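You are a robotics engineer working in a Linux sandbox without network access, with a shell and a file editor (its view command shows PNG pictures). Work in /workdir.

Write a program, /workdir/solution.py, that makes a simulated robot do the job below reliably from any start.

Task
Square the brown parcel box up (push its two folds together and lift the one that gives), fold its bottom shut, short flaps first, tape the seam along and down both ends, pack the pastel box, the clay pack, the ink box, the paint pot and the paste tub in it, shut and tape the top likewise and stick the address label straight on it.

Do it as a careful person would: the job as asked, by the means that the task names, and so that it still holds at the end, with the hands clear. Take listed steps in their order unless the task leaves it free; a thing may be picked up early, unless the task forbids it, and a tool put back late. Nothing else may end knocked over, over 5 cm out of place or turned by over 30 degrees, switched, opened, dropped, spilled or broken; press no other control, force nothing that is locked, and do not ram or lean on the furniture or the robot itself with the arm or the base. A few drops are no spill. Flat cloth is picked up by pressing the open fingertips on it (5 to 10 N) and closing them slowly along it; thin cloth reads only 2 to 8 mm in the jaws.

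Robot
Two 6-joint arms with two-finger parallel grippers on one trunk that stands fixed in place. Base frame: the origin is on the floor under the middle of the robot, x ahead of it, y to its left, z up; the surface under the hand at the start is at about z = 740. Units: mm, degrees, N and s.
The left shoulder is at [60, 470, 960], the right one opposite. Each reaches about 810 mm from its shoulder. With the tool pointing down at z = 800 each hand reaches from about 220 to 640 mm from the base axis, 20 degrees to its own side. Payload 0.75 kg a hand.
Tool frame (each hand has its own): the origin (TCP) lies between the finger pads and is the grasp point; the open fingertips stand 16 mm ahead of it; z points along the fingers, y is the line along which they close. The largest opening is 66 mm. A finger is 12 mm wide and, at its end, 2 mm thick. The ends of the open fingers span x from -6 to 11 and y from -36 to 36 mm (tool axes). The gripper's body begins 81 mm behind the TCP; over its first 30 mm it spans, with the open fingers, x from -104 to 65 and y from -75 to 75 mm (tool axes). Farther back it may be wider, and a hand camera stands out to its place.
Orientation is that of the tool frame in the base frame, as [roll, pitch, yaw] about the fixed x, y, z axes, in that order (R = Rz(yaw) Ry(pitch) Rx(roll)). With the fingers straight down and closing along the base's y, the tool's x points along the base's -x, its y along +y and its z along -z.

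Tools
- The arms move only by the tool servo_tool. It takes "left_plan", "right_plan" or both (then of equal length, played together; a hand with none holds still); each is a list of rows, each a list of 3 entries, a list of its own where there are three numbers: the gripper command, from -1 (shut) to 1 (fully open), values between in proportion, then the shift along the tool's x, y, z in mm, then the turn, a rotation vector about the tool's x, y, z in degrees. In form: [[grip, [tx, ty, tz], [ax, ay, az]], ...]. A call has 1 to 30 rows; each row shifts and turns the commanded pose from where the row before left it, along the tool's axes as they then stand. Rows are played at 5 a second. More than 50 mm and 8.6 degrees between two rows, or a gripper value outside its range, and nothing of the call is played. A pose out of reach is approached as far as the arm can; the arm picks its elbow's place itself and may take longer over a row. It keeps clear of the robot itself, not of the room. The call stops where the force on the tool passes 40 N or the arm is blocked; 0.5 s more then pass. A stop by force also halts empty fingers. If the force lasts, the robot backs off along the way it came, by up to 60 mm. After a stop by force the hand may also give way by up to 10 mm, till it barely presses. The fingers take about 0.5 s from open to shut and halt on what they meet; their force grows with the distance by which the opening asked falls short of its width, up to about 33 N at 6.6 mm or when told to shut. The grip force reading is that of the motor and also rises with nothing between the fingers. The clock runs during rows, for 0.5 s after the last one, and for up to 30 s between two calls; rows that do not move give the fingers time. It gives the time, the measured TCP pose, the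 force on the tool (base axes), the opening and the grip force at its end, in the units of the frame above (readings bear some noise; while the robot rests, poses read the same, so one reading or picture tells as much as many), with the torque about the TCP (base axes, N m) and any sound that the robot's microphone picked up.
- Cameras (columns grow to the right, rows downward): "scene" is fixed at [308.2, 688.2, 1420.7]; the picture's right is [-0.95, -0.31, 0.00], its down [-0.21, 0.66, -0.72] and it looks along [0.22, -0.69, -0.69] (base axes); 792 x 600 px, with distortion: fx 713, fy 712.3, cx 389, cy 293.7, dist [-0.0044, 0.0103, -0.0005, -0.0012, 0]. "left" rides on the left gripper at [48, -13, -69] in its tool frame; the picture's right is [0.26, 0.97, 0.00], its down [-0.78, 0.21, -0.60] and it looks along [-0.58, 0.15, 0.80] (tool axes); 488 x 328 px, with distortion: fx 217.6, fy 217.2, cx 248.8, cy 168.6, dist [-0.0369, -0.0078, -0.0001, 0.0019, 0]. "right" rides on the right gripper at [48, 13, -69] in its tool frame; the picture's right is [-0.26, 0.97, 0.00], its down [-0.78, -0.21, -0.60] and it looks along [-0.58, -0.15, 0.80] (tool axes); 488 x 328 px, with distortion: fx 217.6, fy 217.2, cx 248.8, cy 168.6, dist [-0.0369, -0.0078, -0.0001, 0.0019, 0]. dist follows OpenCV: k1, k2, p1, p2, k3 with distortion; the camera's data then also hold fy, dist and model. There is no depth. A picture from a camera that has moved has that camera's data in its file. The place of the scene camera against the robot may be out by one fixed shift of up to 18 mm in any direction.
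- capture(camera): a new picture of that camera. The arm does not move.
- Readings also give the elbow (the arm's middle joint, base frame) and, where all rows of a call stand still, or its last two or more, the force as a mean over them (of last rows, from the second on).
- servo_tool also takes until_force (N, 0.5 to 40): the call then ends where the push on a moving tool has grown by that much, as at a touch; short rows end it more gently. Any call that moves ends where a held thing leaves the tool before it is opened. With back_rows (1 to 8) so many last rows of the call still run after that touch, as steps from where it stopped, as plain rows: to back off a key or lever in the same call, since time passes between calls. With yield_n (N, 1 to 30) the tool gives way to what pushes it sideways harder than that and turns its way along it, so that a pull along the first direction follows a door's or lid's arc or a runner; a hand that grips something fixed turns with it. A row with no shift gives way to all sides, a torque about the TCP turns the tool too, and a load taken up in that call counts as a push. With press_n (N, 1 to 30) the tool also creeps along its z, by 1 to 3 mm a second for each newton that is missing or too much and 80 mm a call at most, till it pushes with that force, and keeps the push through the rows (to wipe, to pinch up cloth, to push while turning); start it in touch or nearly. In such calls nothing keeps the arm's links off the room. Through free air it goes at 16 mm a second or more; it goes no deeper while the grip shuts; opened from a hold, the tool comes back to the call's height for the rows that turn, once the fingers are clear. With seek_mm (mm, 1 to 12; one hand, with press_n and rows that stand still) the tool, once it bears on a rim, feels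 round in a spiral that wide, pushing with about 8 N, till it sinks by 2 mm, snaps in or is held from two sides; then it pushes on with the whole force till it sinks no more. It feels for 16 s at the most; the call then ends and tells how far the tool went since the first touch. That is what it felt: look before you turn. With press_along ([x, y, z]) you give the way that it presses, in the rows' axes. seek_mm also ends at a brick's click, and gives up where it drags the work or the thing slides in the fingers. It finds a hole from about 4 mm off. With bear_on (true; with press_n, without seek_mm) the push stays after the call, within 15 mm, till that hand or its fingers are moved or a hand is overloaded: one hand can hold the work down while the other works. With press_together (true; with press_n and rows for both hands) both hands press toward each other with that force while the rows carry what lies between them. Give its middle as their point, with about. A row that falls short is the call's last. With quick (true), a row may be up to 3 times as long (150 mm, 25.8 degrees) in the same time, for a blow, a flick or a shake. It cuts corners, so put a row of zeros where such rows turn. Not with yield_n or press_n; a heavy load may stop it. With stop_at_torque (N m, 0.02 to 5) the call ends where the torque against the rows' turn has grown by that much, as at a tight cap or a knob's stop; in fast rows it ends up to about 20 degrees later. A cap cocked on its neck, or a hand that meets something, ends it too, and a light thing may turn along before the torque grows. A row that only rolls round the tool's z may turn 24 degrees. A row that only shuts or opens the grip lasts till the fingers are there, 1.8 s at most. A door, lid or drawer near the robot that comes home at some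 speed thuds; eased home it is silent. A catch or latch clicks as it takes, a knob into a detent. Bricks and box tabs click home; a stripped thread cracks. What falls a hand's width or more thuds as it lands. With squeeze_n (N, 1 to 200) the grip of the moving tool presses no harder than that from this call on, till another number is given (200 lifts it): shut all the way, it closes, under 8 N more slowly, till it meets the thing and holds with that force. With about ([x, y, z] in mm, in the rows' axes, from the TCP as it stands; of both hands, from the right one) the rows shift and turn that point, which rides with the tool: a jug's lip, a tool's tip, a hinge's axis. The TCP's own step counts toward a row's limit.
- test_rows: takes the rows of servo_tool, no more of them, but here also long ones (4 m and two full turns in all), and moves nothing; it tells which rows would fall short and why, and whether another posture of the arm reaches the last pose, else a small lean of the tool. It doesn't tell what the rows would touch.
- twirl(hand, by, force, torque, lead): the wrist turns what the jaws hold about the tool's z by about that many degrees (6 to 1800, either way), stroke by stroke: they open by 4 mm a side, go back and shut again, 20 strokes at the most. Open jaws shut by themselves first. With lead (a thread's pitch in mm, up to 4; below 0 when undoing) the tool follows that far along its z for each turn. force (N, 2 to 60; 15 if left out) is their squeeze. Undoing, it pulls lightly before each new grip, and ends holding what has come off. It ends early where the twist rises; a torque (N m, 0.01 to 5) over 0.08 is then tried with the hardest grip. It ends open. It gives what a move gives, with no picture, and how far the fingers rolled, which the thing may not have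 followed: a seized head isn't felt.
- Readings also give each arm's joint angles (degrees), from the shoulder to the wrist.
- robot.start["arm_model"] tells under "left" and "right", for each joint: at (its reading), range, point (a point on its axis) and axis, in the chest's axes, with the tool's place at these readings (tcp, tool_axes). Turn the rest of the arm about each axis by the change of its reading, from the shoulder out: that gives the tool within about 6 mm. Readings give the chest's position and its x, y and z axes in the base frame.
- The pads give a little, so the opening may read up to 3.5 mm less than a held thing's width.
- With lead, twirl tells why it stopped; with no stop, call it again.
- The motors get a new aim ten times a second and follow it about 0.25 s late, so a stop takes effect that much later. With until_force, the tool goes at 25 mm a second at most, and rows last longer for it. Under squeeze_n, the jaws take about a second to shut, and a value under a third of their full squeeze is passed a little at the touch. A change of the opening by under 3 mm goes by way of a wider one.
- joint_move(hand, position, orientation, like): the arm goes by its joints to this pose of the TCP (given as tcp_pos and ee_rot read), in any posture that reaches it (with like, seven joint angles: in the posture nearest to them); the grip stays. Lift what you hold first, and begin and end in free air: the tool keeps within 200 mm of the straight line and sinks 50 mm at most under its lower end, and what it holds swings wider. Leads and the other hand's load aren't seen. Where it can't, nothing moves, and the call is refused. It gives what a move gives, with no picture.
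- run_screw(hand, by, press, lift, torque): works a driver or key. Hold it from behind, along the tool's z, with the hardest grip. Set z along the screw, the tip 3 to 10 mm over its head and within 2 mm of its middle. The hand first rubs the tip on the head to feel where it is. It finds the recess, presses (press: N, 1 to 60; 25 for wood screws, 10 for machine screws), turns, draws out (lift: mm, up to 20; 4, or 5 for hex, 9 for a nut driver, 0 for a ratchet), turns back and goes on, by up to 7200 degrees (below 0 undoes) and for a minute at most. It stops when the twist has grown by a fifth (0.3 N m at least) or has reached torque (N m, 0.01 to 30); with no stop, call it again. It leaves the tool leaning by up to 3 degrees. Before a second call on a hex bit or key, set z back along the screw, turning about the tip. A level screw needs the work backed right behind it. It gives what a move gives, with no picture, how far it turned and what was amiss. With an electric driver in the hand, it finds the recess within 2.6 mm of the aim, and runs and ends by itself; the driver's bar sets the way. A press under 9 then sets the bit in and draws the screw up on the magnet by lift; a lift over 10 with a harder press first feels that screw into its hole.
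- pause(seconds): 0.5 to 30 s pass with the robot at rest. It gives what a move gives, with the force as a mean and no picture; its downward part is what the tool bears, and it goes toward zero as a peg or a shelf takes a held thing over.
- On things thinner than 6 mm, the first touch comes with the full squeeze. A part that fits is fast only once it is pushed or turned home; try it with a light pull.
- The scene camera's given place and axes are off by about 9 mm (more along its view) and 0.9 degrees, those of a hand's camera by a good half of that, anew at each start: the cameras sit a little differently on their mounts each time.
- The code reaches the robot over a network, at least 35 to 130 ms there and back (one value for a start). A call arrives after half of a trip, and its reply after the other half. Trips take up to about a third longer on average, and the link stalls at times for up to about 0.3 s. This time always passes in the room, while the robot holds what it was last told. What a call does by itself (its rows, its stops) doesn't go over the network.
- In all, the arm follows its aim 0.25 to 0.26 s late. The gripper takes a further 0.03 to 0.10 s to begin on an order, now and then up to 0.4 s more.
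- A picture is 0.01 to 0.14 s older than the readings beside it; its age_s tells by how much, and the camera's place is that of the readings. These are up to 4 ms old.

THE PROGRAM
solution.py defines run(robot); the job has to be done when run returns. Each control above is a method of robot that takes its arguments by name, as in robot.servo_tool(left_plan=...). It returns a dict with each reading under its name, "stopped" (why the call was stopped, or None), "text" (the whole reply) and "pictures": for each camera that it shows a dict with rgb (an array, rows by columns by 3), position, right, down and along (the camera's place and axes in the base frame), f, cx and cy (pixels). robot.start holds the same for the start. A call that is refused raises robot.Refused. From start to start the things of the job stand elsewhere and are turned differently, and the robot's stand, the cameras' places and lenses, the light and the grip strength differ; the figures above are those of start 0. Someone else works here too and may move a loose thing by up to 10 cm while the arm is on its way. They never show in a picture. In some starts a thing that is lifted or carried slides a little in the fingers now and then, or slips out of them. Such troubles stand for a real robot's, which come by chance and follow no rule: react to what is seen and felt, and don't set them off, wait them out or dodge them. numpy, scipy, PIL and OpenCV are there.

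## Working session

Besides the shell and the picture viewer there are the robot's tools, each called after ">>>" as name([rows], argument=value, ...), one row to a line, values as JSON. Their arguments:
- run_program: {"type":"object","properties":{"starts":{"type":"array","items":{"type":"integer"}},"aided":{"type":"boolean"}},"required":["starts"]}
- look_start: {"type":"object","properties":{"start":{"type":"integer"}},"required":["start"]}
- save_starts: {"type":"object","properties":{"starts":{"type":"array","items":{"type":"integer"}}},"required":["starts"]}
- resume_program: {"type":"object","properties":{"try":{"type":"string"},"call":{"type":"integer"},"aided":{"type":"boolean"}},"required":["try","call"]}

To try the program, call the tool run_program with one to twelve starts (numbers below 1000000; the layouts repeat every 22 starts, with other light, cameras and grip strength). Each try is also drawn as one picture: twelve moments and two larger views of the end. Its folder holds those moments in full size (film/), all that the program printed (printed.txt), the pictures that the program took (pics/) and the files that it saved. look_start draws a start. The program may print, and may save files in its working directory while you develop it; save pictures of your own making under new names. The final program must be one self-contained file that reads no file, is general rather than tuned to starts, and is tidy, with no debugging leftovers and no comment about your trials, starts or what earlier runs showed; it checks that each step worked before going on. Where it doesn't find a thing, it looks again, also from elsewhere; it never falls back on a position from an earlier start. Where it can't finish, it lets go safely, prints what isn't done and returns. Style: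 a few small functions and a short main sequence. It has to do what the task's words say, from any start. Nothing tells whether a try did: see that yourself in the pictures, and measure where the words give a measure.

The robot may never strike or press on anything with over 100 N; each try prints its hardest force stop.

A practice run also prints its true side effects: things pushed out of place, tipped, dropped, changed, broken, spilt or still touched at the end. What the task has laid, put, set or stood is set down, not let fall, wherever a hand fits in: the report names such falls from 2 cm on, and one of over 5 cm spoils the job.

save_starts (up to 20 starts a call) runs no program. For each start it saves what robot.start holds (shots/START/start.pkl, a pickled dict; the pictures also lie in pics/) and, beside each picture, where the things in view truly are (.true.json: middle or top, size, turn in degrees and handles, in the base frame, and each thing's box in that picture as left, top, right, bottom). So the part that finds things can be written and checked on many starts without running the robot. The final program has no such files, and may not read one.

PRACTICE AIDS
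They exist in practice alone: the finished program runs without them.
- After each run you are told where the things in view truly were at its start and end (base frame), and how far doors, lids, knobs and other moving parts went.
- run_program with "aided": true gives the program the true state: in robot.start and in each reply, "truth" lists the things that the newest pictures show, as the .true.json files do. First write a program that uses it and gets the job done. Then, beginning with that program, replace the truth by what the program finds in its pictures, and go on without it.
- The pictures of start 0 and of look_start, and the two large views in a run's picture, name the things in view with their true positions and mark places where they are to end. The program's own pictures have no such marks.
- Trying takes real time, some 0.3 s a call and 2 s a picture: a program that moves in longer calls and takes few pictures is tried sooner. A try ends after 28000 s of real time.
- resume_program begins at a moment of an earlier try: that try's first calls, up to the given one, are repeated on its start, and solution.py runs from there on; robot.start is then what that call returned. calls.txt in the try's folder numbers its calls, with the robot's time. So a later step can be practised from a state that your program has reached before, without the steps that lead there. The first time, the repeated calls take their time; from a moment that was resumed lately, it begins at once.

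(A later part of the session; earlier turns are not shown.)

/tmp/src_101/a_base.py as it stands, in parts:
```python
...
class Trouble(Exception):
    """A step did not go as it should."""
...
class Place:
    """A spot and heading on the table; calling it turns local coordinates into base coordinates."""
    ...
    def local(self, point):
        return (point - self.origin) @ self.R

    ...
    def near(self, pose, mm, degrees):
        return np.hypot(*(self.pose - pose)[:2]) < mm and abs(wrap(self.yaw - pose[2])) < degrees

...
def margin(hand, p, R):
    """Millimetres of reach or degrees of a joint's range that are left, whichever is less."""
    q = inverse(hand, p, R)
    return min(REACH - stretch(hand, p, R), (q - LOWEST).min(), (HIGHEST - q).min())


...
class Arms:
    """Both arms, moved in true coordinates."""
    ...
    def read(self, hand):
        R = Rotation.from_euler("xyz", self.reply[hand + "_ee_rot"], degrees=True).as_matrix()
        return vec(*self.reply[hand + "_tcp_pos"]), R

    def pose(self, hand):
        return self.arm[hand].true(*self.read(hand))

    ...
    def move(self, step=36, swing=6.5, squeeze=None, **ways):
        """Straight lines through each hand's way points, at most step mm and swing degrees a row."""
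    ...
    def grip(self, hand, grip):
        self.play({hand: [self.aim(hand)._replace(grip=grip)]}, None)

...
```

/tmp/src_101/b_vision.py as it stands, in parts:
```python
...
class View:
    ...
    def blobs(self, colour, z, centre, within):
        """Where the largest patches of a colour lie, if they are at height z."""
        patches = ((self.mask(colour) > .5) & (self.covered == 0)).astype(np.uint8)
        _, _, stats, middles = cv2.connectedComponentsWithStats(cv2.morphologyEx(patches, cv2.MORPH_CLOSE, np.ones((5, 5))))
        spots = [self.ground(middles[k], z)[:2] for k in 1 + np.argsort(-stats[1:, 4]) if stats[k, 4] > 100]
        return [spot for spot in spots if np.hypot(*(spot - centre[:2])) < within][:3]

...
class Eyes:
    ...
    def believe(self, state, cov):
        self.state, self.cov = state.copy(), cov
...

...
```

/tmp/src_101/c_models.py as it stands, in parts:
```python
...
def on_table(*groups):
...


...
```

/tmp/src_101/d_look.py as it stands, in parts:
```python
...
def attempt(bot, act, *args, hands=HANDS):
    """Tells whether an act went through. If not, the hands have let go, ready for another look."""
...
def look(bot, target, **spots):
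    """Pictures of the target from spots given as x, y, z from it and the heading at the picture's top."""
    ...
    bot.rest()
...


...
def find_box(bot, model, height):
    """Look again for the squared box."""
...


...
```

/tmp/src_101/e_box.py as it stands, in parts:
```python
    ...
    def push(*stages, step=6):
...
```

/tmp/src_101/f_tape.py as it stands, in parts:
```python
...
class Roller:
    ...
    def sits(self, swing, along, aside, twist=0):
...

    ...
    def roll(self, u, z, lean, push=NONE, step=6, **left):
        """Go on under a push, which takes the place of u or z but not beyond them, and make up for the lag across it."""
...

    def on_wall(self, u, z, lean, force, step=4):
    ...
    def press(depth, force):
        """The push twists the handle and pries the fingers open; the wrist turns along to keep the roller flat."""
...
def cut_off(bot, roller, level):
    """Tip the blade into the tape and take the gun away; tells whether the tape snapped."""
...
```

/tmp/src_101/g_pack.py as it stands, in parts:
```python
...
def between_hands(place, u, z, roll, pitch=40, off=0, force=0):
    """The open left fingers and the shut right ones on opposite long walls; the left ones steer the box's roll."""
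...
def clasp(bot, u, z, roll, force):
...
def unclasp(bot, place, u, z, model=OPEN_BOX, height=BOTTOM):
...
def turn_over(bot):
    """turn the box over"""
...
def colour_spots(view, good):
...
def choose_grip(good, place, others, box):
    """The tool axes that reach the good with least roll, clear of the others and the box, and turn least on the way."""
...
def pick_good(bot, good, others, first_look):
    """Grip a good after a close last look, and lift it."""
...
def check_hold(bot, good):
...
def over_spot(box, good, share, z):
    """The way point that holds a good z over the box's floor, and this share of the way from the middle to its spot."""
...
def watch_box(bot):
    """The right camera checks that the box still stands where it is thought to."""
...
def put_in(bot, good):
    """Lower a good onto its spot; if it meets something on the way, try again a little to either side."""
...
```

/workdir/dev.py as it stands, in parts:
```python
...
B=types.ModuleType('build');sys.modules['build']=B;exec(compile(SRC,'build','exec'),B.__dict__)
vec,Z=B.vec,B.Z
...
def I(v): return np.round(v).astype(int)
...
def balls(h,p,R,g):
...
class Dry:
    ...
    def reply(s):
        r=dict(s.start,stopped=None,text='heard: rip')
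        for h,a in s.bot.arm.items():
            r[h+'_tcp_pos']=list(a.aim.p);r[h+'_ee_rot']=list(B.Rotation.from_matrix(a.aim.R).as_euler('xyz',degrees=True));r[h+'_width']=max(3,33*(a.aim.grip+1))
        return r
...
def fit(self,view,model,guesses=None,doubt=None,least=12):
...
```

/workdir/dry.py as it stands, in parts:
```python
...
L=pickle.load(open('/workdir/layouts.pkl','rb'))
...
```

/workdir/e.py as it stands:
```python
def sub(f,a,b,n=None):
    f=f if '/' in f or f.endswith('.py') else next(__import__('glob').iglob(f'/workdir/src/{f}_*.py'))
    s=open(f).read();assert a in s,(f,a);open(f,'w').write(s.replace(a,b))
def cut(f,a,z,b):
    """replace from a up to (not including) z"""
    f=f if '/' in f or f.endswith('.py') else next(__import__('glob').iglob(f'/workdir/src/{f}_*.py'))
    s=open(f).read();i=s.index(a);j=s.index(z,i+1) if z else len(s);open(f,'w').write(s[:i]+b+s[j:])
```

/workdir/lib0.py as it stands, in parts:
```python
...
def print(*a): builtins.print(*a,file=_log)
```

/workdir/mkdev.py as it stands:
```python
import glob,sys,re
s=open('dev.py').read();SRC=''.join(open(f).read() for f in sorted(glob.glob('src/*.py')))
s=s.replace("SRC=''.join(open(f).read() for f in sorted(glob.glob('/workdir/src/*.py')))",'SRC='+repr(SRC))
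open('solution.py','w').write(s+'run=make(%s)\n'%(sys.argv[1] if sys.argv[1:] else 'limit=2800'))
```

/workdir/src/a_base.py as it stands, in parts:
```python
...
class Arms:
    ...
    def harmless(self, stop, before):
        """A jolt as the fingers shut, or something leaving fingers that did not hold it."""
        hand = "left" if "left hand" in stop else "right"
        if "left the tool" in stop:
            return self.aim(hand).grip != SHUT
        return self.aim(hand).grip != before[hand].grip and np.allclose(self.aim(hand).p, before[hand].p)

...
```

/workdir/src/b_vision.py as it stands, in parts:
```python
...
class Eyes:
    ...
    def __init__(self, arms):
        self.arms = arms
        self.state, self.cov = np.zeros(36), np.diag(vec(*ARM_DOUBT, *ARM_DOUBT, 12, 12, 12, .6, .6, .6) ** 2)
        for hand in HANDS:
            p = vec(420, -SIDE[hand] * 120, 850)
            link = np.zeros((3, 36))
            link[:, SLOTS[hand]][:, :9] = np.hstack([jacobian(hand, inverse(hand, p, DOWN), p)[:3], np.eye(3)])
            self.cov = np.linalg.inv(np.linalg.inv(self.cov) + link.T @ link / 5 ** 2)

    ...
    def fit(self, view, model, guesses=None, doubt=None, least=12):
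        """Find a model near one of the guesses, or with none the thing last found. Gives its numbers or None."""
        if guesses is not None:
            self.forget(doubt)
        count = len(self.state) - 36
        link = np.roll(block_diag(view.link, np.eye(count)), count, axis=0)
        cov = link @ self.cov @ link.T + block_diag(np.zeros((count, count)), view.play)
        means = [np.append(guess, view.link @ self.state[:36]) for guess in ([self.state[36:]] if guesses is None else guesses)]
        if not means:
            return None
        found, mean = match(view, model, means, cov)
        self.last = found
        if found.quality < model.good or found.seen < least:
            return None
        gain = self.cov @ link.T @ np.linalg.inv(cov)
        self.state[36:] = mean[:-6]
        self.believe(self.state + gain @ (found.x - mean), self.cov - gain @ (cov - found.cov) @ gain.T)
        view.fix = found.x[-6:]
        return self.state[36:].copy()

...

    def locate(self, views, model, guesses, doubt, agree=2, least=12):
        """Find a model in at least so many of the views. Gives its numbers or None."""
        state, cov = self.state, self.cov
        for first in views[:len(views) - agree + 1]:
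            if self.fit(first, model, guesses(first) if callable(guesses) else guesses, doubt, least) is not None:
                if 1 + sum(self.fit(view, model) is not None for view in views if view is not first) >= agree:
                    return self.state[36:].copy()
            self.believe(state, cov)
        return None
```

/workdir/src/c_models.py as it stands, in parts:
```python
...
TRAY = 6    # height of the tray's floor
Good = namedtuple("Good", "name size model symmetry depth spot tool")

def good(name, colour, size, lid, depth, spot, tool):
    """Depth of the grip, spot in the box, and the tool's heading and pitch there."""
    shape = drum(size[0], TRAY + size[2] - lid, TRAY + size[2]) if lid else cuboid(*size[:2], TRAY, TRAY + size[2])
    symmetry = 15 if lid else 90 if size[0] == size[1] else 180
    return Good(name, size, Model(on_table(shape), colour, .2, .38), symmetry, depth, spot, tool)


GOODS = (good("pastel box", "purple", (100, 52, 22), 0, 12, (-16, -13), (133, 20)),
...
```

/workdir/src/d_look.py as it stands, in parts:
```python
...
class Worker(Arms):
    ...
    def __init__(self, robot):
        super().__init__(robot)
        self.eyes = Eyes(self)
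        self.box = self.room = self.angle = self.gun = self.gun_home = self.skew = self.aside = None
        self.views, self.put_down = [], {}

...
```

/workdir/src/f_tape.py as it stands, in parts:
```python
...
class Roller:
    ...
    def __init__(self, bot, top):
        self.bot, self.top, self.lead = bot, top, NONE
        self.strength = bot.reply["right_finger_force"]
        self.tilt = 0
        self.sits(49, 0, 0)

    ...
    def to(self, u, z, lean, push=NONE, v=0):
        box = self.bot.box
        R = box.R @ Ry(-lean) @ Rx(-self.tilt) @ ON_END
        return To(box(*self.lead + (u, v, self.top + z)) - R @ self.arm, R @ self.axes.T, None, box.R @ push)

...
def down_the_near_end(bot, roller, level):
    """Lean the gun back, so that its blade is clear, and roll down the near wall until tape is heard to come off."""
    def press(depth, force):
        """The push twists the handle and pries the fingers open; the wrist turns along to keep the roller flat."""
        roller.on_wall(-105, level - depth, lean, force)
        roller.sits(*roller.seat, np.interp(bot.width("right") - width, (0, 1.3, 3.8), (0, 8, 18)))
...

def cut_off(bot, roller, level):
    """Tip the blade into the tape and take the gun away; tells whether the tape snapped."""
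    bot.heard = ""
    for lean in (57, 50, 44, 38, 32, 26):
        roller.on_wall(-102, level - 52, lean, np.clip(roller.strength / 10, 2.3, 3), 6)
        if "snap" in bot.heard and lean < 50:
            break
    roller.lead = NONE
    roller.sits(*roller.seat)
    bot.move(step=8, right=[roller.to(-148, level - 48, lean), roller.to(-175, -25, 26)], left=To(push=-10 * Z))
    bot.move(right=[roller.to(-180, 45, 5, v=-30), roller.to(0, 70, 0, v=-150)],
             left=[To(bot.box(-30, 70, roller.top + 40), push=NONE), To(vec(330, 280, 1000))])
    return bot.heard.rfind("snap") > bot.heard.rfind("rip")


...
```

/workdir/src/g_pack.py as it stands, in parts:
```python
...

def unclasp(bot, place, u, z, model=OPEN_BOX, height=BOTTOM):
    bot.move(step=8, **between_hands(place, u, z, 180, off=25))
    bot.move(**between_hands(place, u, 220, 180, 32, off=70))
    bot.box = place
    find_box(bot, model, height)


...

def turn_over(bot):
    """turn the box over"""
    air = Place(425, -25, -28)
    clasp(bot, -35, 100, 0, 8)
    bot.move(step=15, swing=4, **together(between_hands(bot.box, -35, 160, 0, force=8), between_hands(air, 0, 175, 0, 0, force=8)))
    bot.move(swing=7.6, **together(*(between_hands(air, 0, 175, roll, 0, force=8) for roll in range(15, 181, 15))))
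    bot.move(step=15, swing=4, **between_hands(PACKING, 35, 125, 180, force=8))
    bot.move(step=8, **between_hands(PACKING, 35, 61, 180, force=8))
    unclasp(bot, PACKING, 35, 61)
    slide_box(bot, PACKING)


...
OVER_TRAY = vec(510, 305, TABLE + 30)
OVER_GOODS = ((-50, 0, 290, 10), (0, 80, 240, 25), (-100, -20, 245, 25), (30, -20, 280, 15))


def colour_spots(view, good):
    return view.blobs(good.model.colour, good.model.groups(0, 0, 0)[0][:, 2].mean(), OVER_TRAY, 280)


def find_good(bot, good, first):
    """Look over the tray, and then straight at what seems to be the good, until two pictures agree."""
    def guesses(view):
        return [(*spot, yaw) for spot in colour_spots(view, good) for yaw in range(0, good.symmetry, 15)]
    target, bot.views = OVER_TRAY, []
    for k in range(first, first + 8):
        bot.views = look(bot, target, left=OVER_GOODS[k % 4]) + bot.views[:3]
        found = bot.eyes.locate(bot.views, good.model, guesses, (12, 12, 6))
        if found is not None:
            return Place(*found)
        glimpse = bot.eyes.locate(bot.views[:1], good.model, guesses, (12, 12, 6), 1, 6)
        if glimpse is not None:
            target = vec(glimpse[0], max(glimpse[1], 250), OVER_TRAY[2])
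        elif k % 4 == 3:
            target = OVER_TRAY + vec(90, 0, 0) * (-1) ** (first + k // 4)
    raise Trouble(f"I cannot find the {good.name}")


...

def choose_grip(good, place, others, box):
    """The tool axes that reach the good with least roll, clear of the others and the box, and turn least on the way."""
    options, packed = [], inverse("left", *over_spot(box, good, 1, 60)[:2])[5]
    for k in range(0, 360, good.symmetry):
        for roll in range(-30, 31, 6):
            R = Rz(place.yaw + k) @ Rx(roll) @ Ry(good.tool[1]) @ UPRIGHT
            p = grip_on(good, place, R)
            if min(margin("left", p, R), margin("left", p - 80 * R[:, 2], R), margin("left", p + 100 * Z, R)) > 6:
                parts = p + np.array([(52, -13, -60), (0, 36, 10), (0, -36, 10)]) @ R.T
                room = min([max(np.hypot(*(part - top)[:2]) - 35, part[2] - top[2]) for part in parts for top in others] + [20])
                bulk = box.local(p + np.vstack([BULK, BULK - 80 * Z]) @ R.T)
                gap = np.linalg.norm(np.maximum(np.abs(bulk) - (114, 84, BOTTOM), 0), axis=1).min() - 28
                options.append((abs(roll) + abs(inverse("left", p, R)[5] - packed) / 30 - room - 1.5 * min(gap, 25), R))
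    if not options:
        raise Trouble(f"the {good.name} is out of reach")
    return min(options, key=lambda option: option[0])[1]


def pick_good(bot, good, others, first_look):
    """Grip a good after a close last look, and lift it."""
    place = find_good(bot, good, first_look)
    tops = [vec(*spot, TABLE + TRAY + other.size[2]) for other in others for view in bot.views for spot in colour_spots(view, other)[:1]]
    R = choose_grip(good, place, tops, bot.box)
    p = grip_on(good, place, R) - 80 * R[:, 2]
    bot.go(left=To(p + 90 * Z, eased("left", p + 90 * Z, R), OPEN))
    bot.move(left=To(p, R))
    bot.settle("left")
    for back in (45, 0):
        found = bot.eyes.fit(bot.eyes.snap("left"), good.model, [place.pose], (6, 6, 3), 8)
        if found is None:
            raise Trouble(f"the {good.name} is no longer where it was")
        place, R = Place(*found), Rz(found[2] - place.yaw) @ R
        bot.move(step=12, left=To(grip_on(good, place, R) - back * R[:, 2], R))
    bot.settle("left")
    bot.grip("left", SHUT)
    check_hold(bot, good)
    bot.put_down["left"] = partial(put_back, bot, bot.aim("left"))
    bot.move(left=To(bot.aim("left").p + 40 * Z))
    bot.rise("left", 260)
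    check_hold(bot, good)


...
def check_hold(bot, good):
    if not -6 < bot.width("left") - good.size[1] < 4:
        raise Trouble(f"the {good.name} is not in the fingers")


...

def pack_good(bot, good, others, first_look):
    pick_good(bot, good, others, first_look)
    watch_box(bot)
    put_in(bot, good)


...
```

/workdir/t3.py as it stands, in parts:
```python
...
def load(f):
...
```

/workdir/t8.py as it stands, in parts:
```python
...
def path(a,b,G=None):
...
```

View /workdir/v/m85.png

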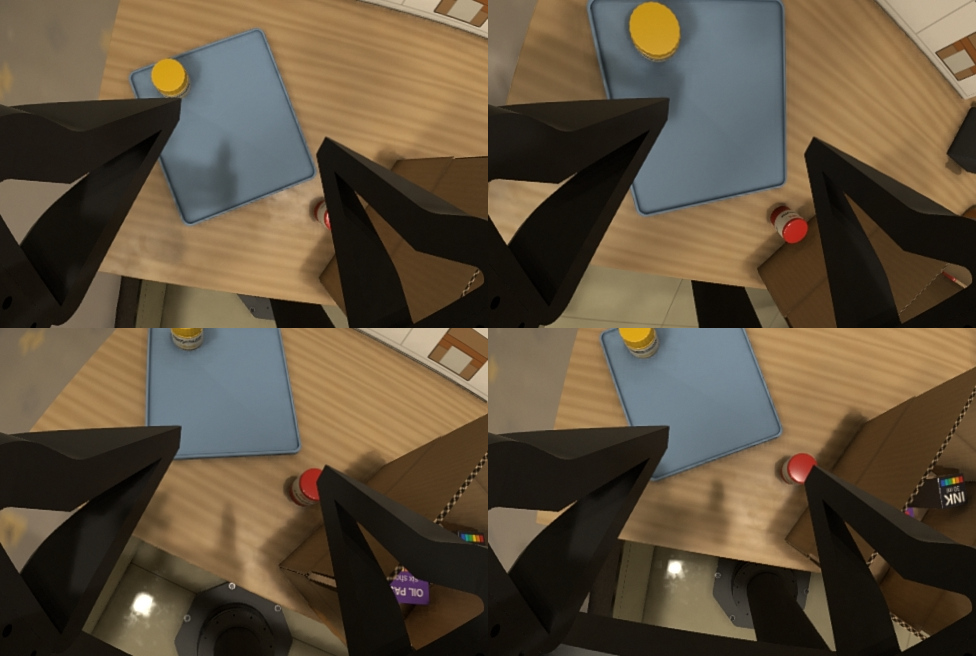

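```bash
cd /workdir && for s in 77:252 61:482 69:498 51:250; do d=runs/101_start${s%:*}; n=${s#*:}; echo $s; awk -v n=$n '/^#/{k=substr($1,2)+0; if(k>n+1&&k<n+18)print}' $d/log.txt | sed -E 's/ l:.* F/ F/; s/ t[0-9]+ F/ F/' | cut -c1-130; done
```

```text
77:252
#254 down_the_near_end:7 F[2 -7 -6] w21.6 RO[-135 6 12] p23 ld[0 0 0] gun[-231 -4 119] foot-11 t92 y-1 b0 bu8
#255 down_the_near_end:9 F[3 -8 -4] w21.6 RO[-138 6 2] p23 ld[0 0 0] gun[-251 -5 88] foot-20 t93 y-1 b0 bu8
#256 down_the_near_end:9 F[-3 10 -7] w21.6 RO[-136 2 -7] p23 ld[1 -4 -7] gun[-250 -8 78] foot-29 t92 y-1 b0 bu8
#257 down_the_near_end:11 F[-1 10 -6] w21.6 F[4 -5 22] w30.4 RO[-125 2 -10] p23 ld[1 -5 -9] gun[-240 -8 76] foot-32 t92 y-1 b0 bu7
#258 press:2 F[-2 0 -2] w21.9 RO[-122 1 -8] p23 ld[0 -6 -10] gun[-239 -11 74] foot-35 t94 y-3 b0 bu7
#259 press:2 F[-3 1 -3] w22.1 RO[-123 1 -12] p23 ld[0 -7 -14] gun[-239 -11 72] foot-38 t93 y-4 b0 bu7
#260 press:2 F[-4 3 -3] w22.4 RO[-123 1 -16] p23 ld[0 -8 -16] gun[-239 -13 68] foot-41 t93 y-5 b0 bu7
#261 press:2 F[-2 1 -2] w23.0 RO[-122 0 -23] p23 ld[0 -8 -17] gun[-238 -15 61] foot-50 t93 y-7 b0 bu7
#262 press:2 F[-2 -4 -3] w23.4 RO[-122 0 -33] p23 ld[0 -8 -17] gun[-239 -17 51] foot-57 t92 y-9 b0 bu7
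#263 press:2 F[-4 2 -2] w23.8 RO[-123 1 -39] p23 ld[0 -8 -17] gun[-239 -17 48] foot-60 t92 y-10 b0 bu7
#264 press:2 F[-3 4 -8] w24.1 RO[-121 -2 -19] p23 ld[0 -9 -18] gun[-240 -20 67] foot-41 t92 y-12 b0 bu7
#265 press:2 F[-6 10 -7] w24.2 RO[-121 -2 -15] p23 ld[0 -8 -15] gun[-239 -21 72] foot-35 t92 y-13 b0 bu8
#266 press:2 F[-4 8 -5] w24.2 RO[-122 0 -15] p23 ld[0 -7 -16] gun[-240 -20 72] foot-34 t92 y-13 b0 bu8
#267 press:2 F[-4 3 -2] w24.3 RO[-121 0 -20] p23 ld[0 -7 -16] gun[-241 -21 65] foot-40 t92 y-14 b0 bu8
#268 press:2 F[-5 3 -1] w24.4 RO[-120 0 -31] p23 ld[0 -7 -19] gun[-241 -21 55] foot-50 t92 y-15 b0 bu8
#269 press:2 F[-5 2 -2] w24.4 RO[-120 0 -40] p23 ld[0 -7 -19] gun[-241 -22 46] foot-58 t92 y-15 b0 bu8
61:482
#484 down_the_near_end:7 F[1 -7 -4] w21.9 RO[-130 15 15] p24 ld[0 0 0] gun[-233 8 121] foot-8 t92 y1 b0 bu1
#485 down_the_near_end:9 F[1 -5 -3] w22.0 RO[-131 15 6] p24 ld[0 0 0] gun[-249 7 96] foot-19 t92 y0 b0 bu1
#486 down_the_near_end:9 F[-1 1 -4] w21.9 RO[-130 5 -8] p24 ld[-1 -9 -10] gun[-249 -2 82] foot-32 t92 y0 b0 bu1
#487 down_the_near_end:11 F[-2 8 -7] w21.9 F[-3 -1 24] w31.4 RO[-121 4 -12] p24 ld[-3 -12 -13] gun[-240 -4 78] foot-36 t92 y0 b0 b
#488 press:2 F[-3 9 -7] w22.8 RO[-110 1 -13] p24 ld[0 -14 -13] gun[-233 -12 70] foot-53 t94 y-7 b0 bu1
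#489 press:2 F[-5 10 -8] w23.3 RO[-110 1 -18] p24 ld[0 -15 -15] gun[-231 -17 70] foot-54 t94 y-12 b0 bu1
#490 press:2 F[-5 11 -8] w24.1 RO[-109 -1 -20] p24 ld[0 -15 -14] gun[-231 -20 70] foot-53 t93 y-14 b0 bu1
#491 press:2 F[-3 -4 -3] w24.4 RO[-109 0 -25] p24 ld[0 -15 -12] gun[-232 -22 67] foot-52 t92 y-17 b0 bu1
#492 press:2 F[-6 4 -3] w24.8 RO[-109 1 -31] p24 ld[0 -15 -13] gun[-233 -23 61] foot-57 t92 y-18 b0 bu1
#493 press:2 F[-5 4 -2] w25.1 RO[-109 1 -40] p24 ld[0 -16 -15] gun[-233 -24 54] foot-62 t91 y-18 b0 bu1
#494 press:2 F[-5 8 -9] w25.7 RO[-105 -5 -20] p24 ld[0 -16 -15] gun[-232 -29 72] foot-42 t90 y-22 b0 bu1
#495 press:2 F[-6 2 -8] w26.4 RO[-105 -1 -19] p24 ld[0 -14 -13] gun[-230 -27 77] foot-38 t89 y-23 b0 bu1
#496 press:2 F[-8 9 -9] w26.6 RO[-103 2 -17] p24 ld[0 -13 -12] gun[-230 -26 77] foot-38 t89 y-24 b0 bu1
#497 press:2 F[-7 4 0] w26.7 RO[-102 3 -17] p24 ld[0 -14 -13] gun[-231 -26 76] foot-38 t89 y-23 b0 bu1
#498 press:2 F[-5 4 -1] w27.0 RO[-102 0 -31] p24 ld[0 -16 -18] gun[-232 -29 60] foot-53 t88 y-24 b0 bu1
#499 press:2 F[-6 1 -1] w27.0 RO[-101 0 -33] p24 ld[0 -16 -20] gun[-232 -29 58] foot-55 t88 y-24 b0 bu1
69:498
#500 down_the_near_end:7 F[0 -4 -3] w21.9 RO[-127 13 11] p25 ld[0 0 0] gun[-227 5 121] foot-10 t92 y1 b0 bu-1
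#501 down_the_near_end:9 F[1 -8 -3] w21.9 RO[-126 14 2] p25 ld[0 0 0] gun[-241 7 96] foot-19 t92 y1 b0 bu-1
#502 down_the_near_end:9 F[1 0 -3] w21.9 RO[-128 6 -9] p25 ld[-3 -8 -11] gun[-244 -1 85] foot-30 t92 y1 b0 bu-1
#503 down_the_near_end:11 F[-3 9 -7] w21.9 F[-1 0 27] w30.5 RO[-125 2 -19] p25 ld[-5 -12 -16] gun[-240 -5 75] foot-40 t92 y1 b0 bu
#504 press:2 F[-6 8 -6] w22.1 RO[-121 2 -16] p25 ld[0 -13 -14] gun[-237 -7 75] foot-43 t93 y1 b0 bu-1
#505 press:2 F[-5 10 -7] w22.9 RO[-119 0 -20] p25 ld[0 -15 -17] gun[-235 -9 71] foot-50 t92 y1 b0 bu-1
#506 press:2 F[-4 -3 -3] w23.7 RO[-121 2 -22] p25 ld[0 -15 -18] gun[-234 -8 72] foot-49 t91 y1 b0 bu-1
#507 press:2 F[-4 4 -2] w23.7 RO[-125 1 -30] p25 ld[0 -16 -18] gun[-238 -10 67] foot-49 t90 y0 b0 bu-1
#508 press:2 F[-6 4 -2] w23.7 RO[-125 0 -37] p25 ld[0 -16 -18] gun[-239 -12 59] foot-56 t89 y0 b0 bu-1
#509 press:2 F[-4 -3 -2] w23.7 RO[-125 -1 -44] p25 ld[0 -16 -19] gun[-240 -12 51] foot-64 t89 y0 b0 bu-1
#510 cut_off:4 F[-6 9 -6] w23.6 RO[-124 0 -46] p25 ld[0 -15 -20] gun[-219 -12 69] foot-66 t89 y0 b0 bu-1
#511 cut_off:4 F[-4 10 -7] w23.7 RO[-123 0 -44] p25 ld[0 -15 -18] gun[-203 -12 81] foot-65 t90 y0 b0 bu-1
#512 cut_off:4 F[-5 10 -6] w23.6 RO[-122 0 -44] p25 ld[0 -15 -17] gun[-188 -13 90] foot-64 t90 y0 b0 bu-1
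#513 cut_off:9 F[1 8 -5] w23.6 F[1 0 25] w31.3 RO[-161 9 -18] p25 ld[0 0 0] gun[-189 0 125] foot-41 t91 y-2 b0 bu-1
#514 cut_off:10 F[3 4 -4] w23.0 F[4 -1 0] w32.6 RO[6 -151 67] p25 ld[0 0 0] gun[50 -158 208] foot49 t89 y186 b0 bu-1
#515 return_gun:2 F[0 0 -4] w21.9 RO[454 -388 61] p25 ld[0 0 0] gun[334 -374 140] foot28 t34 y9 b0 bu-1
51:250
#252 down_the_near_end:7 F[1 -7 -4] w21.9 RO[-135 7 9] p21 ld[0 0 0] gun[-239 -3 114] foot-16 t90 y-2 b-1 bu9
#253 down_the_near_end:9 F[2 -8 -3] w21.9 RO[-136 7 0] p21 ld[0 0 0] gun[-258 -3 83] foot-25 t90 y-2 b-1 bu9
#254 down_the_near_end:9 F[-2 12 -5] w21.9 RO[-136 4 -12] p21 ld[0 -4 -8] gun[-258 -6 70] foot-37 t90 y-2 b-1 bu9
#255 down_the_near_end:11 F[-2 10 -6] w21.9 F[-1 0 23] w30.2 RO[-125 2 -13] p21 ld[1 -6 -10] gun[-247 -7 68] foot-39 t90 y-2 b-1 b
#256 press:2 F[0 0 -2] w22.0 RO[-114 1 -10] p21 ld[0 -8 -10] gun[-238 -7 70] foot-38 t90 y-3 b-1 bu9
#257 press:2 F[-4 12 -6] w22.9 RO[-109 -2 -18] p21 ld[0 -8 -15] gun[-234 -13 58] foot-56 t91 y-6 b-1 bu9
#258 press:2 F[-2 -1 -3] w22.9 RO[-112 2 -18] p21 ld[0 -7 -16] gun[-235 -14 63] foot-50 t92 y-8 b-1 bu9
#259 press:2 F[-5 6 -3] w23.2 RO[-112 1 -28] p21 ld[0 -8 -17] gun[-237 -17 52] foot-60 t92 y-9 b-1 bu9
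#260 press:2 F[-4 3 -2] w23.2 RO[-114 3 -36] p21 ld[0 -9 -17] gun[-237 -16 47] foot-63 t92 y-9 b-1 bu9
#261 press:2 F[-4 3 -2] w23.2 RO[-114 1 -41] p21 ld[0 -10 -17] gun[-238 -18 40] foot-68 t91 y-9 b-1 bu9
#262 press:2 F[-4 6 -8] w23.3 RO[-113 -3 -22] p21 ld[0 -11 -18] gun[-238 -21 60] foot-50 t92 y-10 b-1 bu9
#263 press:2 F[-4 4 -7] w23.3 RO[-113 -2 -21] p21 ld[0 -9 -16] gun[-238 -21 62] foot-48 t92 y-11 b-1 bu9
#264 press:2 F[-4 3 -6] w23.1 RO[-113 -1 -20] p21 ld[0 -8 -14] gun[-238 -21 62] foot-48 t92 y-11 b-1 bu9
#265 press:2 F[-5 4 -3] w23.1 RO[-111 1 -22] p21 ld[0 -7 -14] gun[-238 -21 58] foot-53 t93 y-11 b-1 bu9
#266 press:2 F[-4 2 -2] w23.2 RO[-111 1 -33] p21 ld[0 -7 -18] gun[-237 -21 46] foot-65 t94 y-12 b-1 bu9
#267 press:2 F[-4 4 -1] w23.2 RO[-111 2 -41] p21 ld[0 -8 -19] gun[-237 -21 39] foot-72 t94 y-13 b-1 bu9
```

```bash
cd /workdir && cat > /tmp/p.py <<'E'
from e import *
sub('f','        self.tilt = 0\n        self.sits(49, 0, 0)','        self.tilt = self.toe = 0\n        self.sits(49, 0, 0)')
sub('f','R = box.R @ Ry(-lean) @ Rx(-self.tilt) @ ON_END','R = box.R @ Rz(self.toe) @ Ry(-lean) @ Rx(-self.tilt) @ ON_END')
cut('f','    def press(depth, force):','def cut_off(','''    def press(*depths):
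        """The push pries the fingers open, and the gun twists and veers in them; the hand turns to keep the roller flat."""
        for depth in depths:
            roller.on_wall(-105, level - depth, lean, force)
            pried = np.clip(bot.width("right") - width, 0, 3.8)
            roller.sits(*roller.seat, np.interp(pried, (0, 1.3, 3.8), (0, 8, 18)))
            if "rip" not in bot.heard:
                roller.toe = min(toe + 3.6 * pried, 14)
        return bot.heard.count("rip")
    lean, toe = 71 if roller.top == BOTTOM else 68, np.interp(roller.strength, (21, 28), (3, .5))
    roller.lead, roller.tilt, roller.toe = NONE, 0, toe
    bot.move(step=5, swing=4, right=[roller.to(-134, level - 8, 16), roller.to(-135, level - 16, 60)])
    for _ in range(2):
        roller.roll(-135, level - 26, lean)
    width = bot.width("right")
    roller.roll(-124, level - 26, lean, left=To(push=-10 * Z - 2 * bot.box.u))
    for force in (3.5, 4, 4.5):
        bot.heard = ""
        if press(31, 31, 32) < press(40, 48, 55):
            break
        toe += 1


''')
sub('f','''    roller.lead = NONE
    roller.sits(*roller.seat)''','''    roller.lead, roller.toe = NONE, 0
    roller.sits(*roller.seat)''')
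sub('a','''        """A jolt as the fingers shut, or something leaving fingers that did not hold it."""''','''        """A jolt as the fingers shut or a push ends, or something leaving fingers that did not hold it."""''')
sub('a','''        return self.aim(hand).grip != before[hand].grip and''','''        if "force" in stop and before[hand].push.any() and not self.aim(hand).push.any():
            return True
        return self.aim(hand).grip != before[hand].grip and''')
cut('g','def unclasp(','def turn_over(','''def unclasp(bot, place, u, z):
    bot.box = place
    bot.move(step=8, **between_hands(place, u, z, 180, off=25))
    bot.move(**between_hands(place, u, 220, 180, 32, off=70))


def slide_between_hands(bot, goal, z):
    clasp(bot, -15, z, 180, 6)
    bot.move(step=10, **between_hands(goal, -15, z, 180, force=6))
    unclasp(bot, goal, -15, z)


def slide_box(bot, goal, model=OPEN_BOX, height=BOTTOM):
    for _ in range(4):
        if bot.box.near(goal.pose, 14, 5):
            return
        attempt(bot, slide_between_hands, goal, 100 if model in (UPTURNED_BOX, UPTURNED_WALLS) else 55)
        find_box(bot, model, height)
    if not bot.box.near(goal.pose, 25, 9):
        raise Trouble("the box does not slide")


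''')
sub('g','''    unclasp(bot, PACKING, 35, 61)
''','''    unclasp(bot, PACKING, 35, 61)
    find_box(bot, OPEN_BOX, BOTTOM)
''')
# fallen goods
sub('c','"name size model symmetry depth spot tool")','"name size model symmetry depth spot tool floor")')
sub('c','''symmetry, depth, spot, tool)

''','''symmetry, depth, spot, tool, TRAY)


def fallen(item):
    """How a good may lie once it has slipped out of the fingers: on the tray or the table, on end or on its side."""
    def posed(R, **changes):
        size = np.abs(R @ item.size)
        model = item.model._replace(groups=on_table(shape @ R.T + (TRAY + size[2]) / 2 * Z))
        return item._replace(size=size, model=model, floor=TRAY / 2, **changes)
    shape = item.model.groups(0, 0, 0)[0] - (TABLE + TRAY + item.size[2] / 2) * Z
    on_end, shape = posed(np.eye(3)), np.vstack([shape, -shape])
    return on_end, posed(Ry(90) if item.size[0] == item.size[1] else Rx(90), symmetry=180, depth=25)

''')
sub('b','''        self.last = found
''','''        self.last = found
''')
sub('b','''    def locate(self, views,''','''    def rating(self, views, model, guesses, doubt):
        """How much of a model's outline the views show where the first of them has it."""
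        state, cov, total = self.state, self.cov, 0
        for view in views:
            if self.fit(view, model, None if total else guesses, doubt, 6) is not None:
                total += max(self.last.score, .1)
            if not total:
                break
        self.believe(state, cov)
        return total

    def locate(self, views,''')
sub('b','''        self.arms = arms
''','''        self.arms, self.last = arms, None
''')
cut('g','def find_good(','def choose_grip(','''def good_guesses(good, view):
    return [(*spot, yaw) for spot in colour_spots(view, good) for yaw in range(0, good.symmetry, 15)]


def find_good(bot, good, first):
    """Look over the tray, then straight at what seems to be the good, until two pictures agree on how and where it lies."""
    def rating(way):
        return bot.eyes.rating(bot.views, way.model, good_guesses(way, bot.views[0]), (12, 12, 6))
    target, bot.views = OVER_TRAY, []
    for k in range(first, first + 8):
        clear_of_box = vec(0, max(0, 250 - target[1]), 0, 0)
        bot.views = look(bot, target, left=OVER_GOODS[k % 4] + clear_of_box) + bot.views[:3]
        way = max(fallen(good), key=rating) if good.name in bot.dropped else good
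        found = bot.eyes.locate(bot.views, way.model, partial(good_guesses, way), (12, 12, 6), 2, 12 if k < first + 4 else 7)
        if found is not None:
            return way, Place(*found)
        glimpse = bot.eyes.locate(bot.views[:1], way.model, partial(good_guesses, way), (12, 12, 6), 1, 6)
        if glimpse is not None:
            target = vec(*glimpse[:2], OVER_TRAY[2])
        elif k % 4 == 3:
            target = OVER_TRAY + ROUND_TRAY[(first + k // 4) % 4]
    raise Trouble(f"I cannot find the {good.name}")


def grip_on(good, place, R):
    return place(0, 0, good.floor + good.size[2] - good.depth) - 14 * R[:, 2]


''')
sub('g','''(30, -20, 280, 15))
''','''(30, -20, 280, 15))
ROUND_TRAY = ((-40, -130, 0), (90, 0, 0), (-110, 0, 0), (70, -130, 0))
''')
sub('g','''def pick_good(bot, good, others, first_look):
    """Grip a good after a close last look, and lift it."""
    place = find_good(bot, good, first_look)
''','''def pick_good(bot, good, place, others):
    """Grip a good after a close last look, and lift it."""
''')
sub('g','''    if not -6 < bot.width("left") - good.size[1] < 4:
''','''    if not -6 < bot.width("left") - good.size[1] < 4:
        bot.dropped.add(good.name)
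''')
sub('g','''def pack_good(bot, good, others, first_look):
    pick_good(bot, good, others, first_look)
    watch_box(bot)
    put_in(bot, good)
''','''def lies_in_box(bot, good):
    """Whether a good that slipped out of the fingers has landed in the box."""
    views = [look(bot, bot.box(0, 0, 30), left=spot)[0] for spot in ((-20, 70, 290, 10), (20, 30, 290, 25))]
    finds = [bot.eyes.locate(views, way.model, partial(good_guesses, way, centre=bot.box.origin), (12, 12, 6), 2, 7)
             for way in fallen(good)]
    return any(found is not None and (np.abs(bot.box.local(Place(*found).origin)[:2]) < (110, 80)).all() for found in finds)


def pack_good(bot, good, others, tries):
    if good.name in bot.dropped and lies_in_box(bot, good):
        return print(f"The {good.name} slipped out of the fingers into the box.")
    good, place = find_good(bot, good, tries)
    try:
        pick_good(bot, good, place, others)
        watch_box(bot)
        put_in(bot, good)
    finally:
        if bot.width("left") < 10 or "left the tool" in (bot.reply["stopped"] or ""):
            bot.dropped.add(good.name)
''')
sub('g','''def colour_spots(view, good):
    return view.blobs(good.model.colour, good.model.groups(0, 0, 0)[0][:, 2].mean(), OVER_TRAY, 280)''','''def colour_spots(view, good, centre=OVER_TRAY):
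    return view.blobs(good.model.colour, good.model.groups(0, 0, 0)[0][:, 2].mean(), centre, 280)''')
sub('g','''def good_guesses(good, view):
    return [(*spot, yaw) for spot in colour_spots(view, good) for''','''def good_guesses(good, view, centre=OVER_TRAY):
    return [(*spot, yaw) for spot in colour_spots(view, good, centre) for''')
sub('d','self.views, self.put_down = [], {}','self.views, self.put_down, self.gripped = [], {}, set()')
# simpler: anything that has been gripped once may lie anyhow
sub('g','''        bot.dropped.add(good.name)
        raise''','''        raise''')
sub('g','''    try:
        pick_good(bot, good, place, others)
        watch_box(bot)
        put_in(bot, good)
    finally:
        if bot.width("left") < 10 or "left the tool" in (bot.reply["stopped"] or ""):
            bot.dropped.add(good.name)
''','''    pick_good(bot, good, place, others)
    watch_box(bot)
    put_in(bot, good)
''')
sub('g','if good.name in bot.dropped and lies','if good.name in bot.gripped and lies')
sub('g','if good.name in bot.dropped else good','if good.name in bot.gripped else good')
sub('g','''    bot.grip("left", SHUT)
    check_hold(bot, good)''','''    bot.gripped.add(good.name)
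    bot.grip("left", SHUT)
    check_hold(bot, good)''')
E
PYTHONPATH=. python3 /tmp/p.py; cat dry.py; NOMALLOC=1 python3 dry.py 14 20 2>&1 | cut -c1-140 | head; grep -B3 -A3 "EXC" runs/101_start87/log.txt | cut -c1-260
```

```text
import sys;sys.path.insert(0,'/workdir')
from dev import *
L=pickle.load(open('/workdir/layouts.pkl','rb'))
GX={15:459,12:470,9:559}
for n in map(int,sys.argv[1:] or [11]):
    T={k.replace('brown parcel ',''):t for k,t in L[n%22].items()};t=T['box inside'];flat=vec(*(vec(*t['top'])+B.Rz(t['yaw']+90)@vec(40,0,0))[:2],t['yaw']+90);seen=[0]
    def locate(self,views,model,guesses,doubt,agree=2,least=0):
        name=name_of(model);bot=self.arms
        if name=='FLAT_BOX': x=flat if bot.box is None else sys._getframe(3).f_locals['goal']
        elif name=='GUN': x=vec(GX.get(n,496),flat[1]-365,0) if bot.gun is None else bot.gun.pose+(0,-10,-20)*np.array(sys._getframe(3).f_code.co_name=='straighten_gun')
        elif name=='LABEL' or any(g.model is model for g in B.GOODS): x=truth_of(name,T)
        else: G=guesses(views[0]) if callable(guesses) else guesses;x=vec(*G[len(G)//2+(len(G)==5 or G[0][-1]==65)])
        self.state=np.append(self.state[:36],x);return x
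    B.Eyes.locate=locate;B.Eyes.fit=lambda s,v,m,g=None,*a,**k:s.state[36:] if g is None else g[0];B.Eyes.learn_mount=lambda s,h:True
    B.colour_spots=lambda *a:[];B.check_hold=lambda b,g:True;w0=B.Arms.width;B.Arms.width=lambda s,h:22 if sys._getframe(1).f_code.co_name=='take_gun' else s.reply[h+'_width']
    if hasattr(B,'hold_of_gun'): B.hold_of_gun=lambda *a:None
    B.View.colours=lambda s,p:np.full((4,3),np.nan)
    B.View.colours=lambda s,p:np.full((len(p),3),np.nan)
    for k in('cut_off',): setattr(B,k,lambda *a,f=getattr(B,k):f(*a) or True)
    r=Dry(n);print('--',n);make(limit=200)(r);print('sim s',r.rows/5)
-- 14
 WARN fold_long_flaps:20 {'arms': (0 12)}
 WARN fold_long_flaps:20 {'arms': (0 12)}
 WARN press:3 {'right stand': (-3 1)}
DONE 8s
sim s 826.6
-- 20
 WARN fold_long_flaps:20 {'arms': (0 12)}
 WARN fold_long_flaps:20 {'arms': (0 12)}
 WARN press:3 {'right stand': (-3 1)}
 AFRESH right clock: 799.8/left_tcp_pos: [450.9 27.8 812.7]/left_ee_rot: [177.0 52.9 59.3]/left_contact_force: [-1.3 1.4 -0.2]/left_wrist_torque: [0.03 0.09 -0.13]/left_width: 65.7/left_finger_force: 0.0/left_joint angles: [33.0 57.6 0.0 59.6 57.9 69.5 -111.6]
 TEXT [('left_joint angles' [33.0 57.6 0.0 59.6 57.9 69.5 -111.6]) ('right_joint angles' [32.4 26.9 0.0 130.7 113.4 41.6 28.3])]
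#420 unclasp:1 t800 l:[434 19 800] e[0 0 0] F[-1 1 0] w65.7 r:[345 -132 801] e[0 0 0] F[-4 -3 3] w0.0 | box[452 4 787] y-31 t90 bb90 fb90 lb90 lw89 rb90
EXC Trouble('stopped in row 3 (left hand): the force on the tool passed its limit at 40 N (the readings are from after the stop); the commanded pose is now the measured one') ['to_shutting:1720' 'slide_box:1549' 'unclasp:1536' 'move:284' 'play:84' 'play:301']
```

```bash
cd /workdir && cat > /tmp/p.py <<'E'
from e import *
sub('a','''        if "force" in stop and before[hand].push.any() and not self.aim(hand).push.any():
            return True
''','''        if "force" in stop and before[hand].push.any() and not self.aim(hand).push.any():
            return np.linalg.norm(self.pose(hand)[0] - before[hand].p) < 30
''')
E
PYTHONPATH=. python3 /tmp/p.py
cat > /tmp/t30.py <<'E'
import sys;sys.path.insert(0,'/workdir')
from t3 import *
def case(a):
    d,ns,gi=a;g=B.GOODS[gi];L=[load(f'{d}/ov/{n}.pkl') for n in ns];w=L[0][1];V=[l[2] for l in L];o=[]
    for way in B.fallen(g):
        r=w.eyes.rating(V,way.model,B.good_guesses(way,V[0]),(12,12,6));st=w.eyes.state,w.eyes.cov
        x=w.eyes.locate(V,way.model,lambda v:B.good_guesses(way,v),(12,12,6),2,7);w.eyes.believe(*st)
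        o.append(f'{r:.1f} {None if x is None else I(x[:2]-L[0][0]["T"][g.name]["centre"][:2])}')
    return f'{d[-2:]} {g.name[:6]} '+' | '.join(o)
C=[('runs/101_start85',(523,526),3),('runs/101_start85',(532,523),3)]
for d in sorted(glob.glob('runs/101*'))[1:9]:
    for gi,g in enumerate(B.GOODS):
        n=sorted(int(f.split('/')[-1][:3]) for f in glob.glob(f'{d}/ov/*_{g.name.replace(" ","_")}.jpg'))
        if len(n)>=4: C.append((d,(n[-3],n[-4]),gi))
print('\n'.join(Pool(4).map(case,C)))
box=B.Place(376.8,26.9,-25.6)
for g in B.GOODS:
    for way in B.fallen(g):
        o=[]
        for yaw in range(0,180,30):
            try:
                R=B.choose_grip(way,B.Place(415,155,yaw),[],box);p=B.grip_on(way,B.Place(415,155,yaw),R);P=balls('left',p,R,1)[0]
                o.append((round((np.linalg.norm(np.maximum(np.abs(box.local(P[:,:3]))-(114,84,172),0),axis=1)-P[:,3]).min()),round((P[:,2]-P[:,3]).min()-740)))
            except B.Trouble: o.append(None)
        t=B.over_spot(box,way,1,0)
        print(g.name,I(way.size),way.depth,o,round(B.margin('left',t.p,t.R)))
E
NOMALLOC=1 timeout 200 python3 /tmp/t30.py 2>&1 | cut -c1-150
sed -e "s/text='heard: rip'/text='heard: rip'/" dry.py > /tmp/dry2.py
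python3 - <<'E'
s=open('/tmp/dry2.py').read()
s=s.replace("    r=Dry(n)","""    def width(s,h):
        f=sys._getframe(1).f_code.co_name
        if f=='press': s.heard='';return 5.5
        return 22 if f=='take_gun' else s.reply[h+'_width']
    B.Arms.width=width
    r=Dry(n)""")
open('/tmp/dry2.py','w').write(s)
E
NOMALLOC=1 python3 /tmp/dry2.py 14 2>&1 | cut -c1-140 | uniq -c | head -20
```

```text
85 paint  10.0 None | 6.5 None
85 paint  9.9 [-4 10] | 9.3 [-5  0]
58 pastel 15.0 [-3  6] | 0.0 None
58 clay p 6.4 [-3  6] | 0.0 None
58 ink bo 12.5 [-3  7] | 5.2 None
58 paint  17.3 [-6  6] | 0.0 None
58 paste  13.8 [-6  5] | 5.2 None
61 pastel 16.3 [-2 -1] | 4.7 None
61 clay p 5.6 None | 8.7 None
61 ink bo 7.4 None | 5.4 None
61 paint  17.3 [-4  0] | 0.0 None
61 paste  16.9 [-3  0] | 9.4 [-1  1]
69 pastel 14.1 [1 1] | 4.7 None
69 clay p 5.1 None | 8.8 [0 3]
69 ink bo 11.0 [-2  5] | 7.9 [3 5]
69 paint  17.2 [-3  3] | 0.0 None
69 paste  13.9 [-3  3] | 7.8 None
71 pastel 10.1 [-4  0] | 3.9 None
71 clay p 5.5 None | 7.4 None
71 ink bo 6.2 None | 4.4 None
71 paint  17.3 [-4  2] | 0.0 None
71 paste  12.7 [-4  1] | 4.7 None
78 pastel 12.0 [ 4 -1] | 0.0 None
78 clay p 8.5 None | 4.3 None
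78 ink bo 12.0 [5 1] | 6.1 None
78 paint  17.5 [2 0] | 0.0 None
78 paste  15.6 [2 0] | 5.0 None
82 pastel 15.0 [-3  2] | 0.0 None
82 clay p 8.2 None | 4.1 None
82 ink bo 11.0 [-5  2] | 6.2 None
82 paint  17.3 [-6  3] | 0.0 None
82 paste  14.8 [-6  3] | 5.7 None
85 pastel 14.3 [-1  7] | 5.1 None
85 clay p 5.7 None | 7.3 None
85 ink bo 8.8 [-3  5] | 3.5 None
85 paint  8.2 None | 3.9 None
pastel box [100  52  22] 12 [(13, 0), (26, -3), (-14, 11), (22, -7), (18, -3), (15, -7)] 23
pastel box [100  22  52] 25 [(13, 17), (26, 14), (-12, 28), (22, 10), (18, 14), (15, 10)] 25
clay pack [85 40 28] 14 [(15, 4), (25, 7), (7, 15), (22, 7), (17, 4), (15, -3)] 14
clay pack [85 28 40] 25 [(15, 5), (25, 8), (7, 16), (22, 8), (17, 5), (15, -2)] 14
ink box [42 42 55] 16 [(29, 39), (25, 39), (33, 39), (29, 39), (25, 39), (33, 39)] 16
ink box [55 42 42] 25 [(15, 7), (25, 17), (28, 17), (28, 17), (18, 7), (14, 0)] 14
paint pot [40 40 46] 16 [(22, 30), (22, 30), (22, 30), (22, 30), (22, 30), (22, 30)] 7
paint pot [46 40 40] 25 [(15, 5), (25, 15), (28, 15), (28, 15), (18, 5), (14, -2)] 6
paste tub [46 46 36] 14 [(21, 22), (21, 22), (21, 22), (21, 22), (21, 22), (21, 22)] 17
paste tub [36 46 46] 25 [(15, 11), (20, 21), (21, 21), (21, 21), (17, 11), (15, 4)] 17
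      1 -- 14
      2  WARN fold_long_flaps:20 {'arms': (0 12)}
      1  WARN press:3 {'right stand': (-5 1)}
      1  WARN press:3 {'right stand': (-1 0)}
      1  WARN press:3 {'right stand': (-5 1)}
      1  WARN press:3 {'right stand': (-1 0)}
      1  WARN press:3 {'right stand': (-5 1)}
      1 DONE 9s
      1 sim s 852.6
```

```bash
cd /workdir && cat > /tmp/p.py <<'E'
from e import *
sub('g','''    def rating(way):
        return bot.eyes.rating(bot.views, way.model, good_guesses(way, bot.views[0]), (12, 12, 6))''','''    def rating(way):
        on_edge = way.size[1] < good.size[1] - 1
        return bot.eyes.rating(bot.views, way.model, good_guesses(way, bot.views[0]), (12, 12, 6)) * (.55 if on_edge else 1)''')
E
PYTHONPATH=. python3 /tmp/p.py; NOMALLOC=1 python3 dry.py 20 2>&1 | cut -c1-140 | head; rm -rf /tmp/src_102; cp -r src /tmp/src_102; python3 mkdev.py "limit=2050"
```

```text
-- 20
 WARN fold_long_flaps:20 {'arms': (0 12)}
 WARN fold_long_flaps:20 {'arms': (0 12)}
 WARN press:3 {'right stand': (-3 1)}
DONE 10s
sim s 857.0
```

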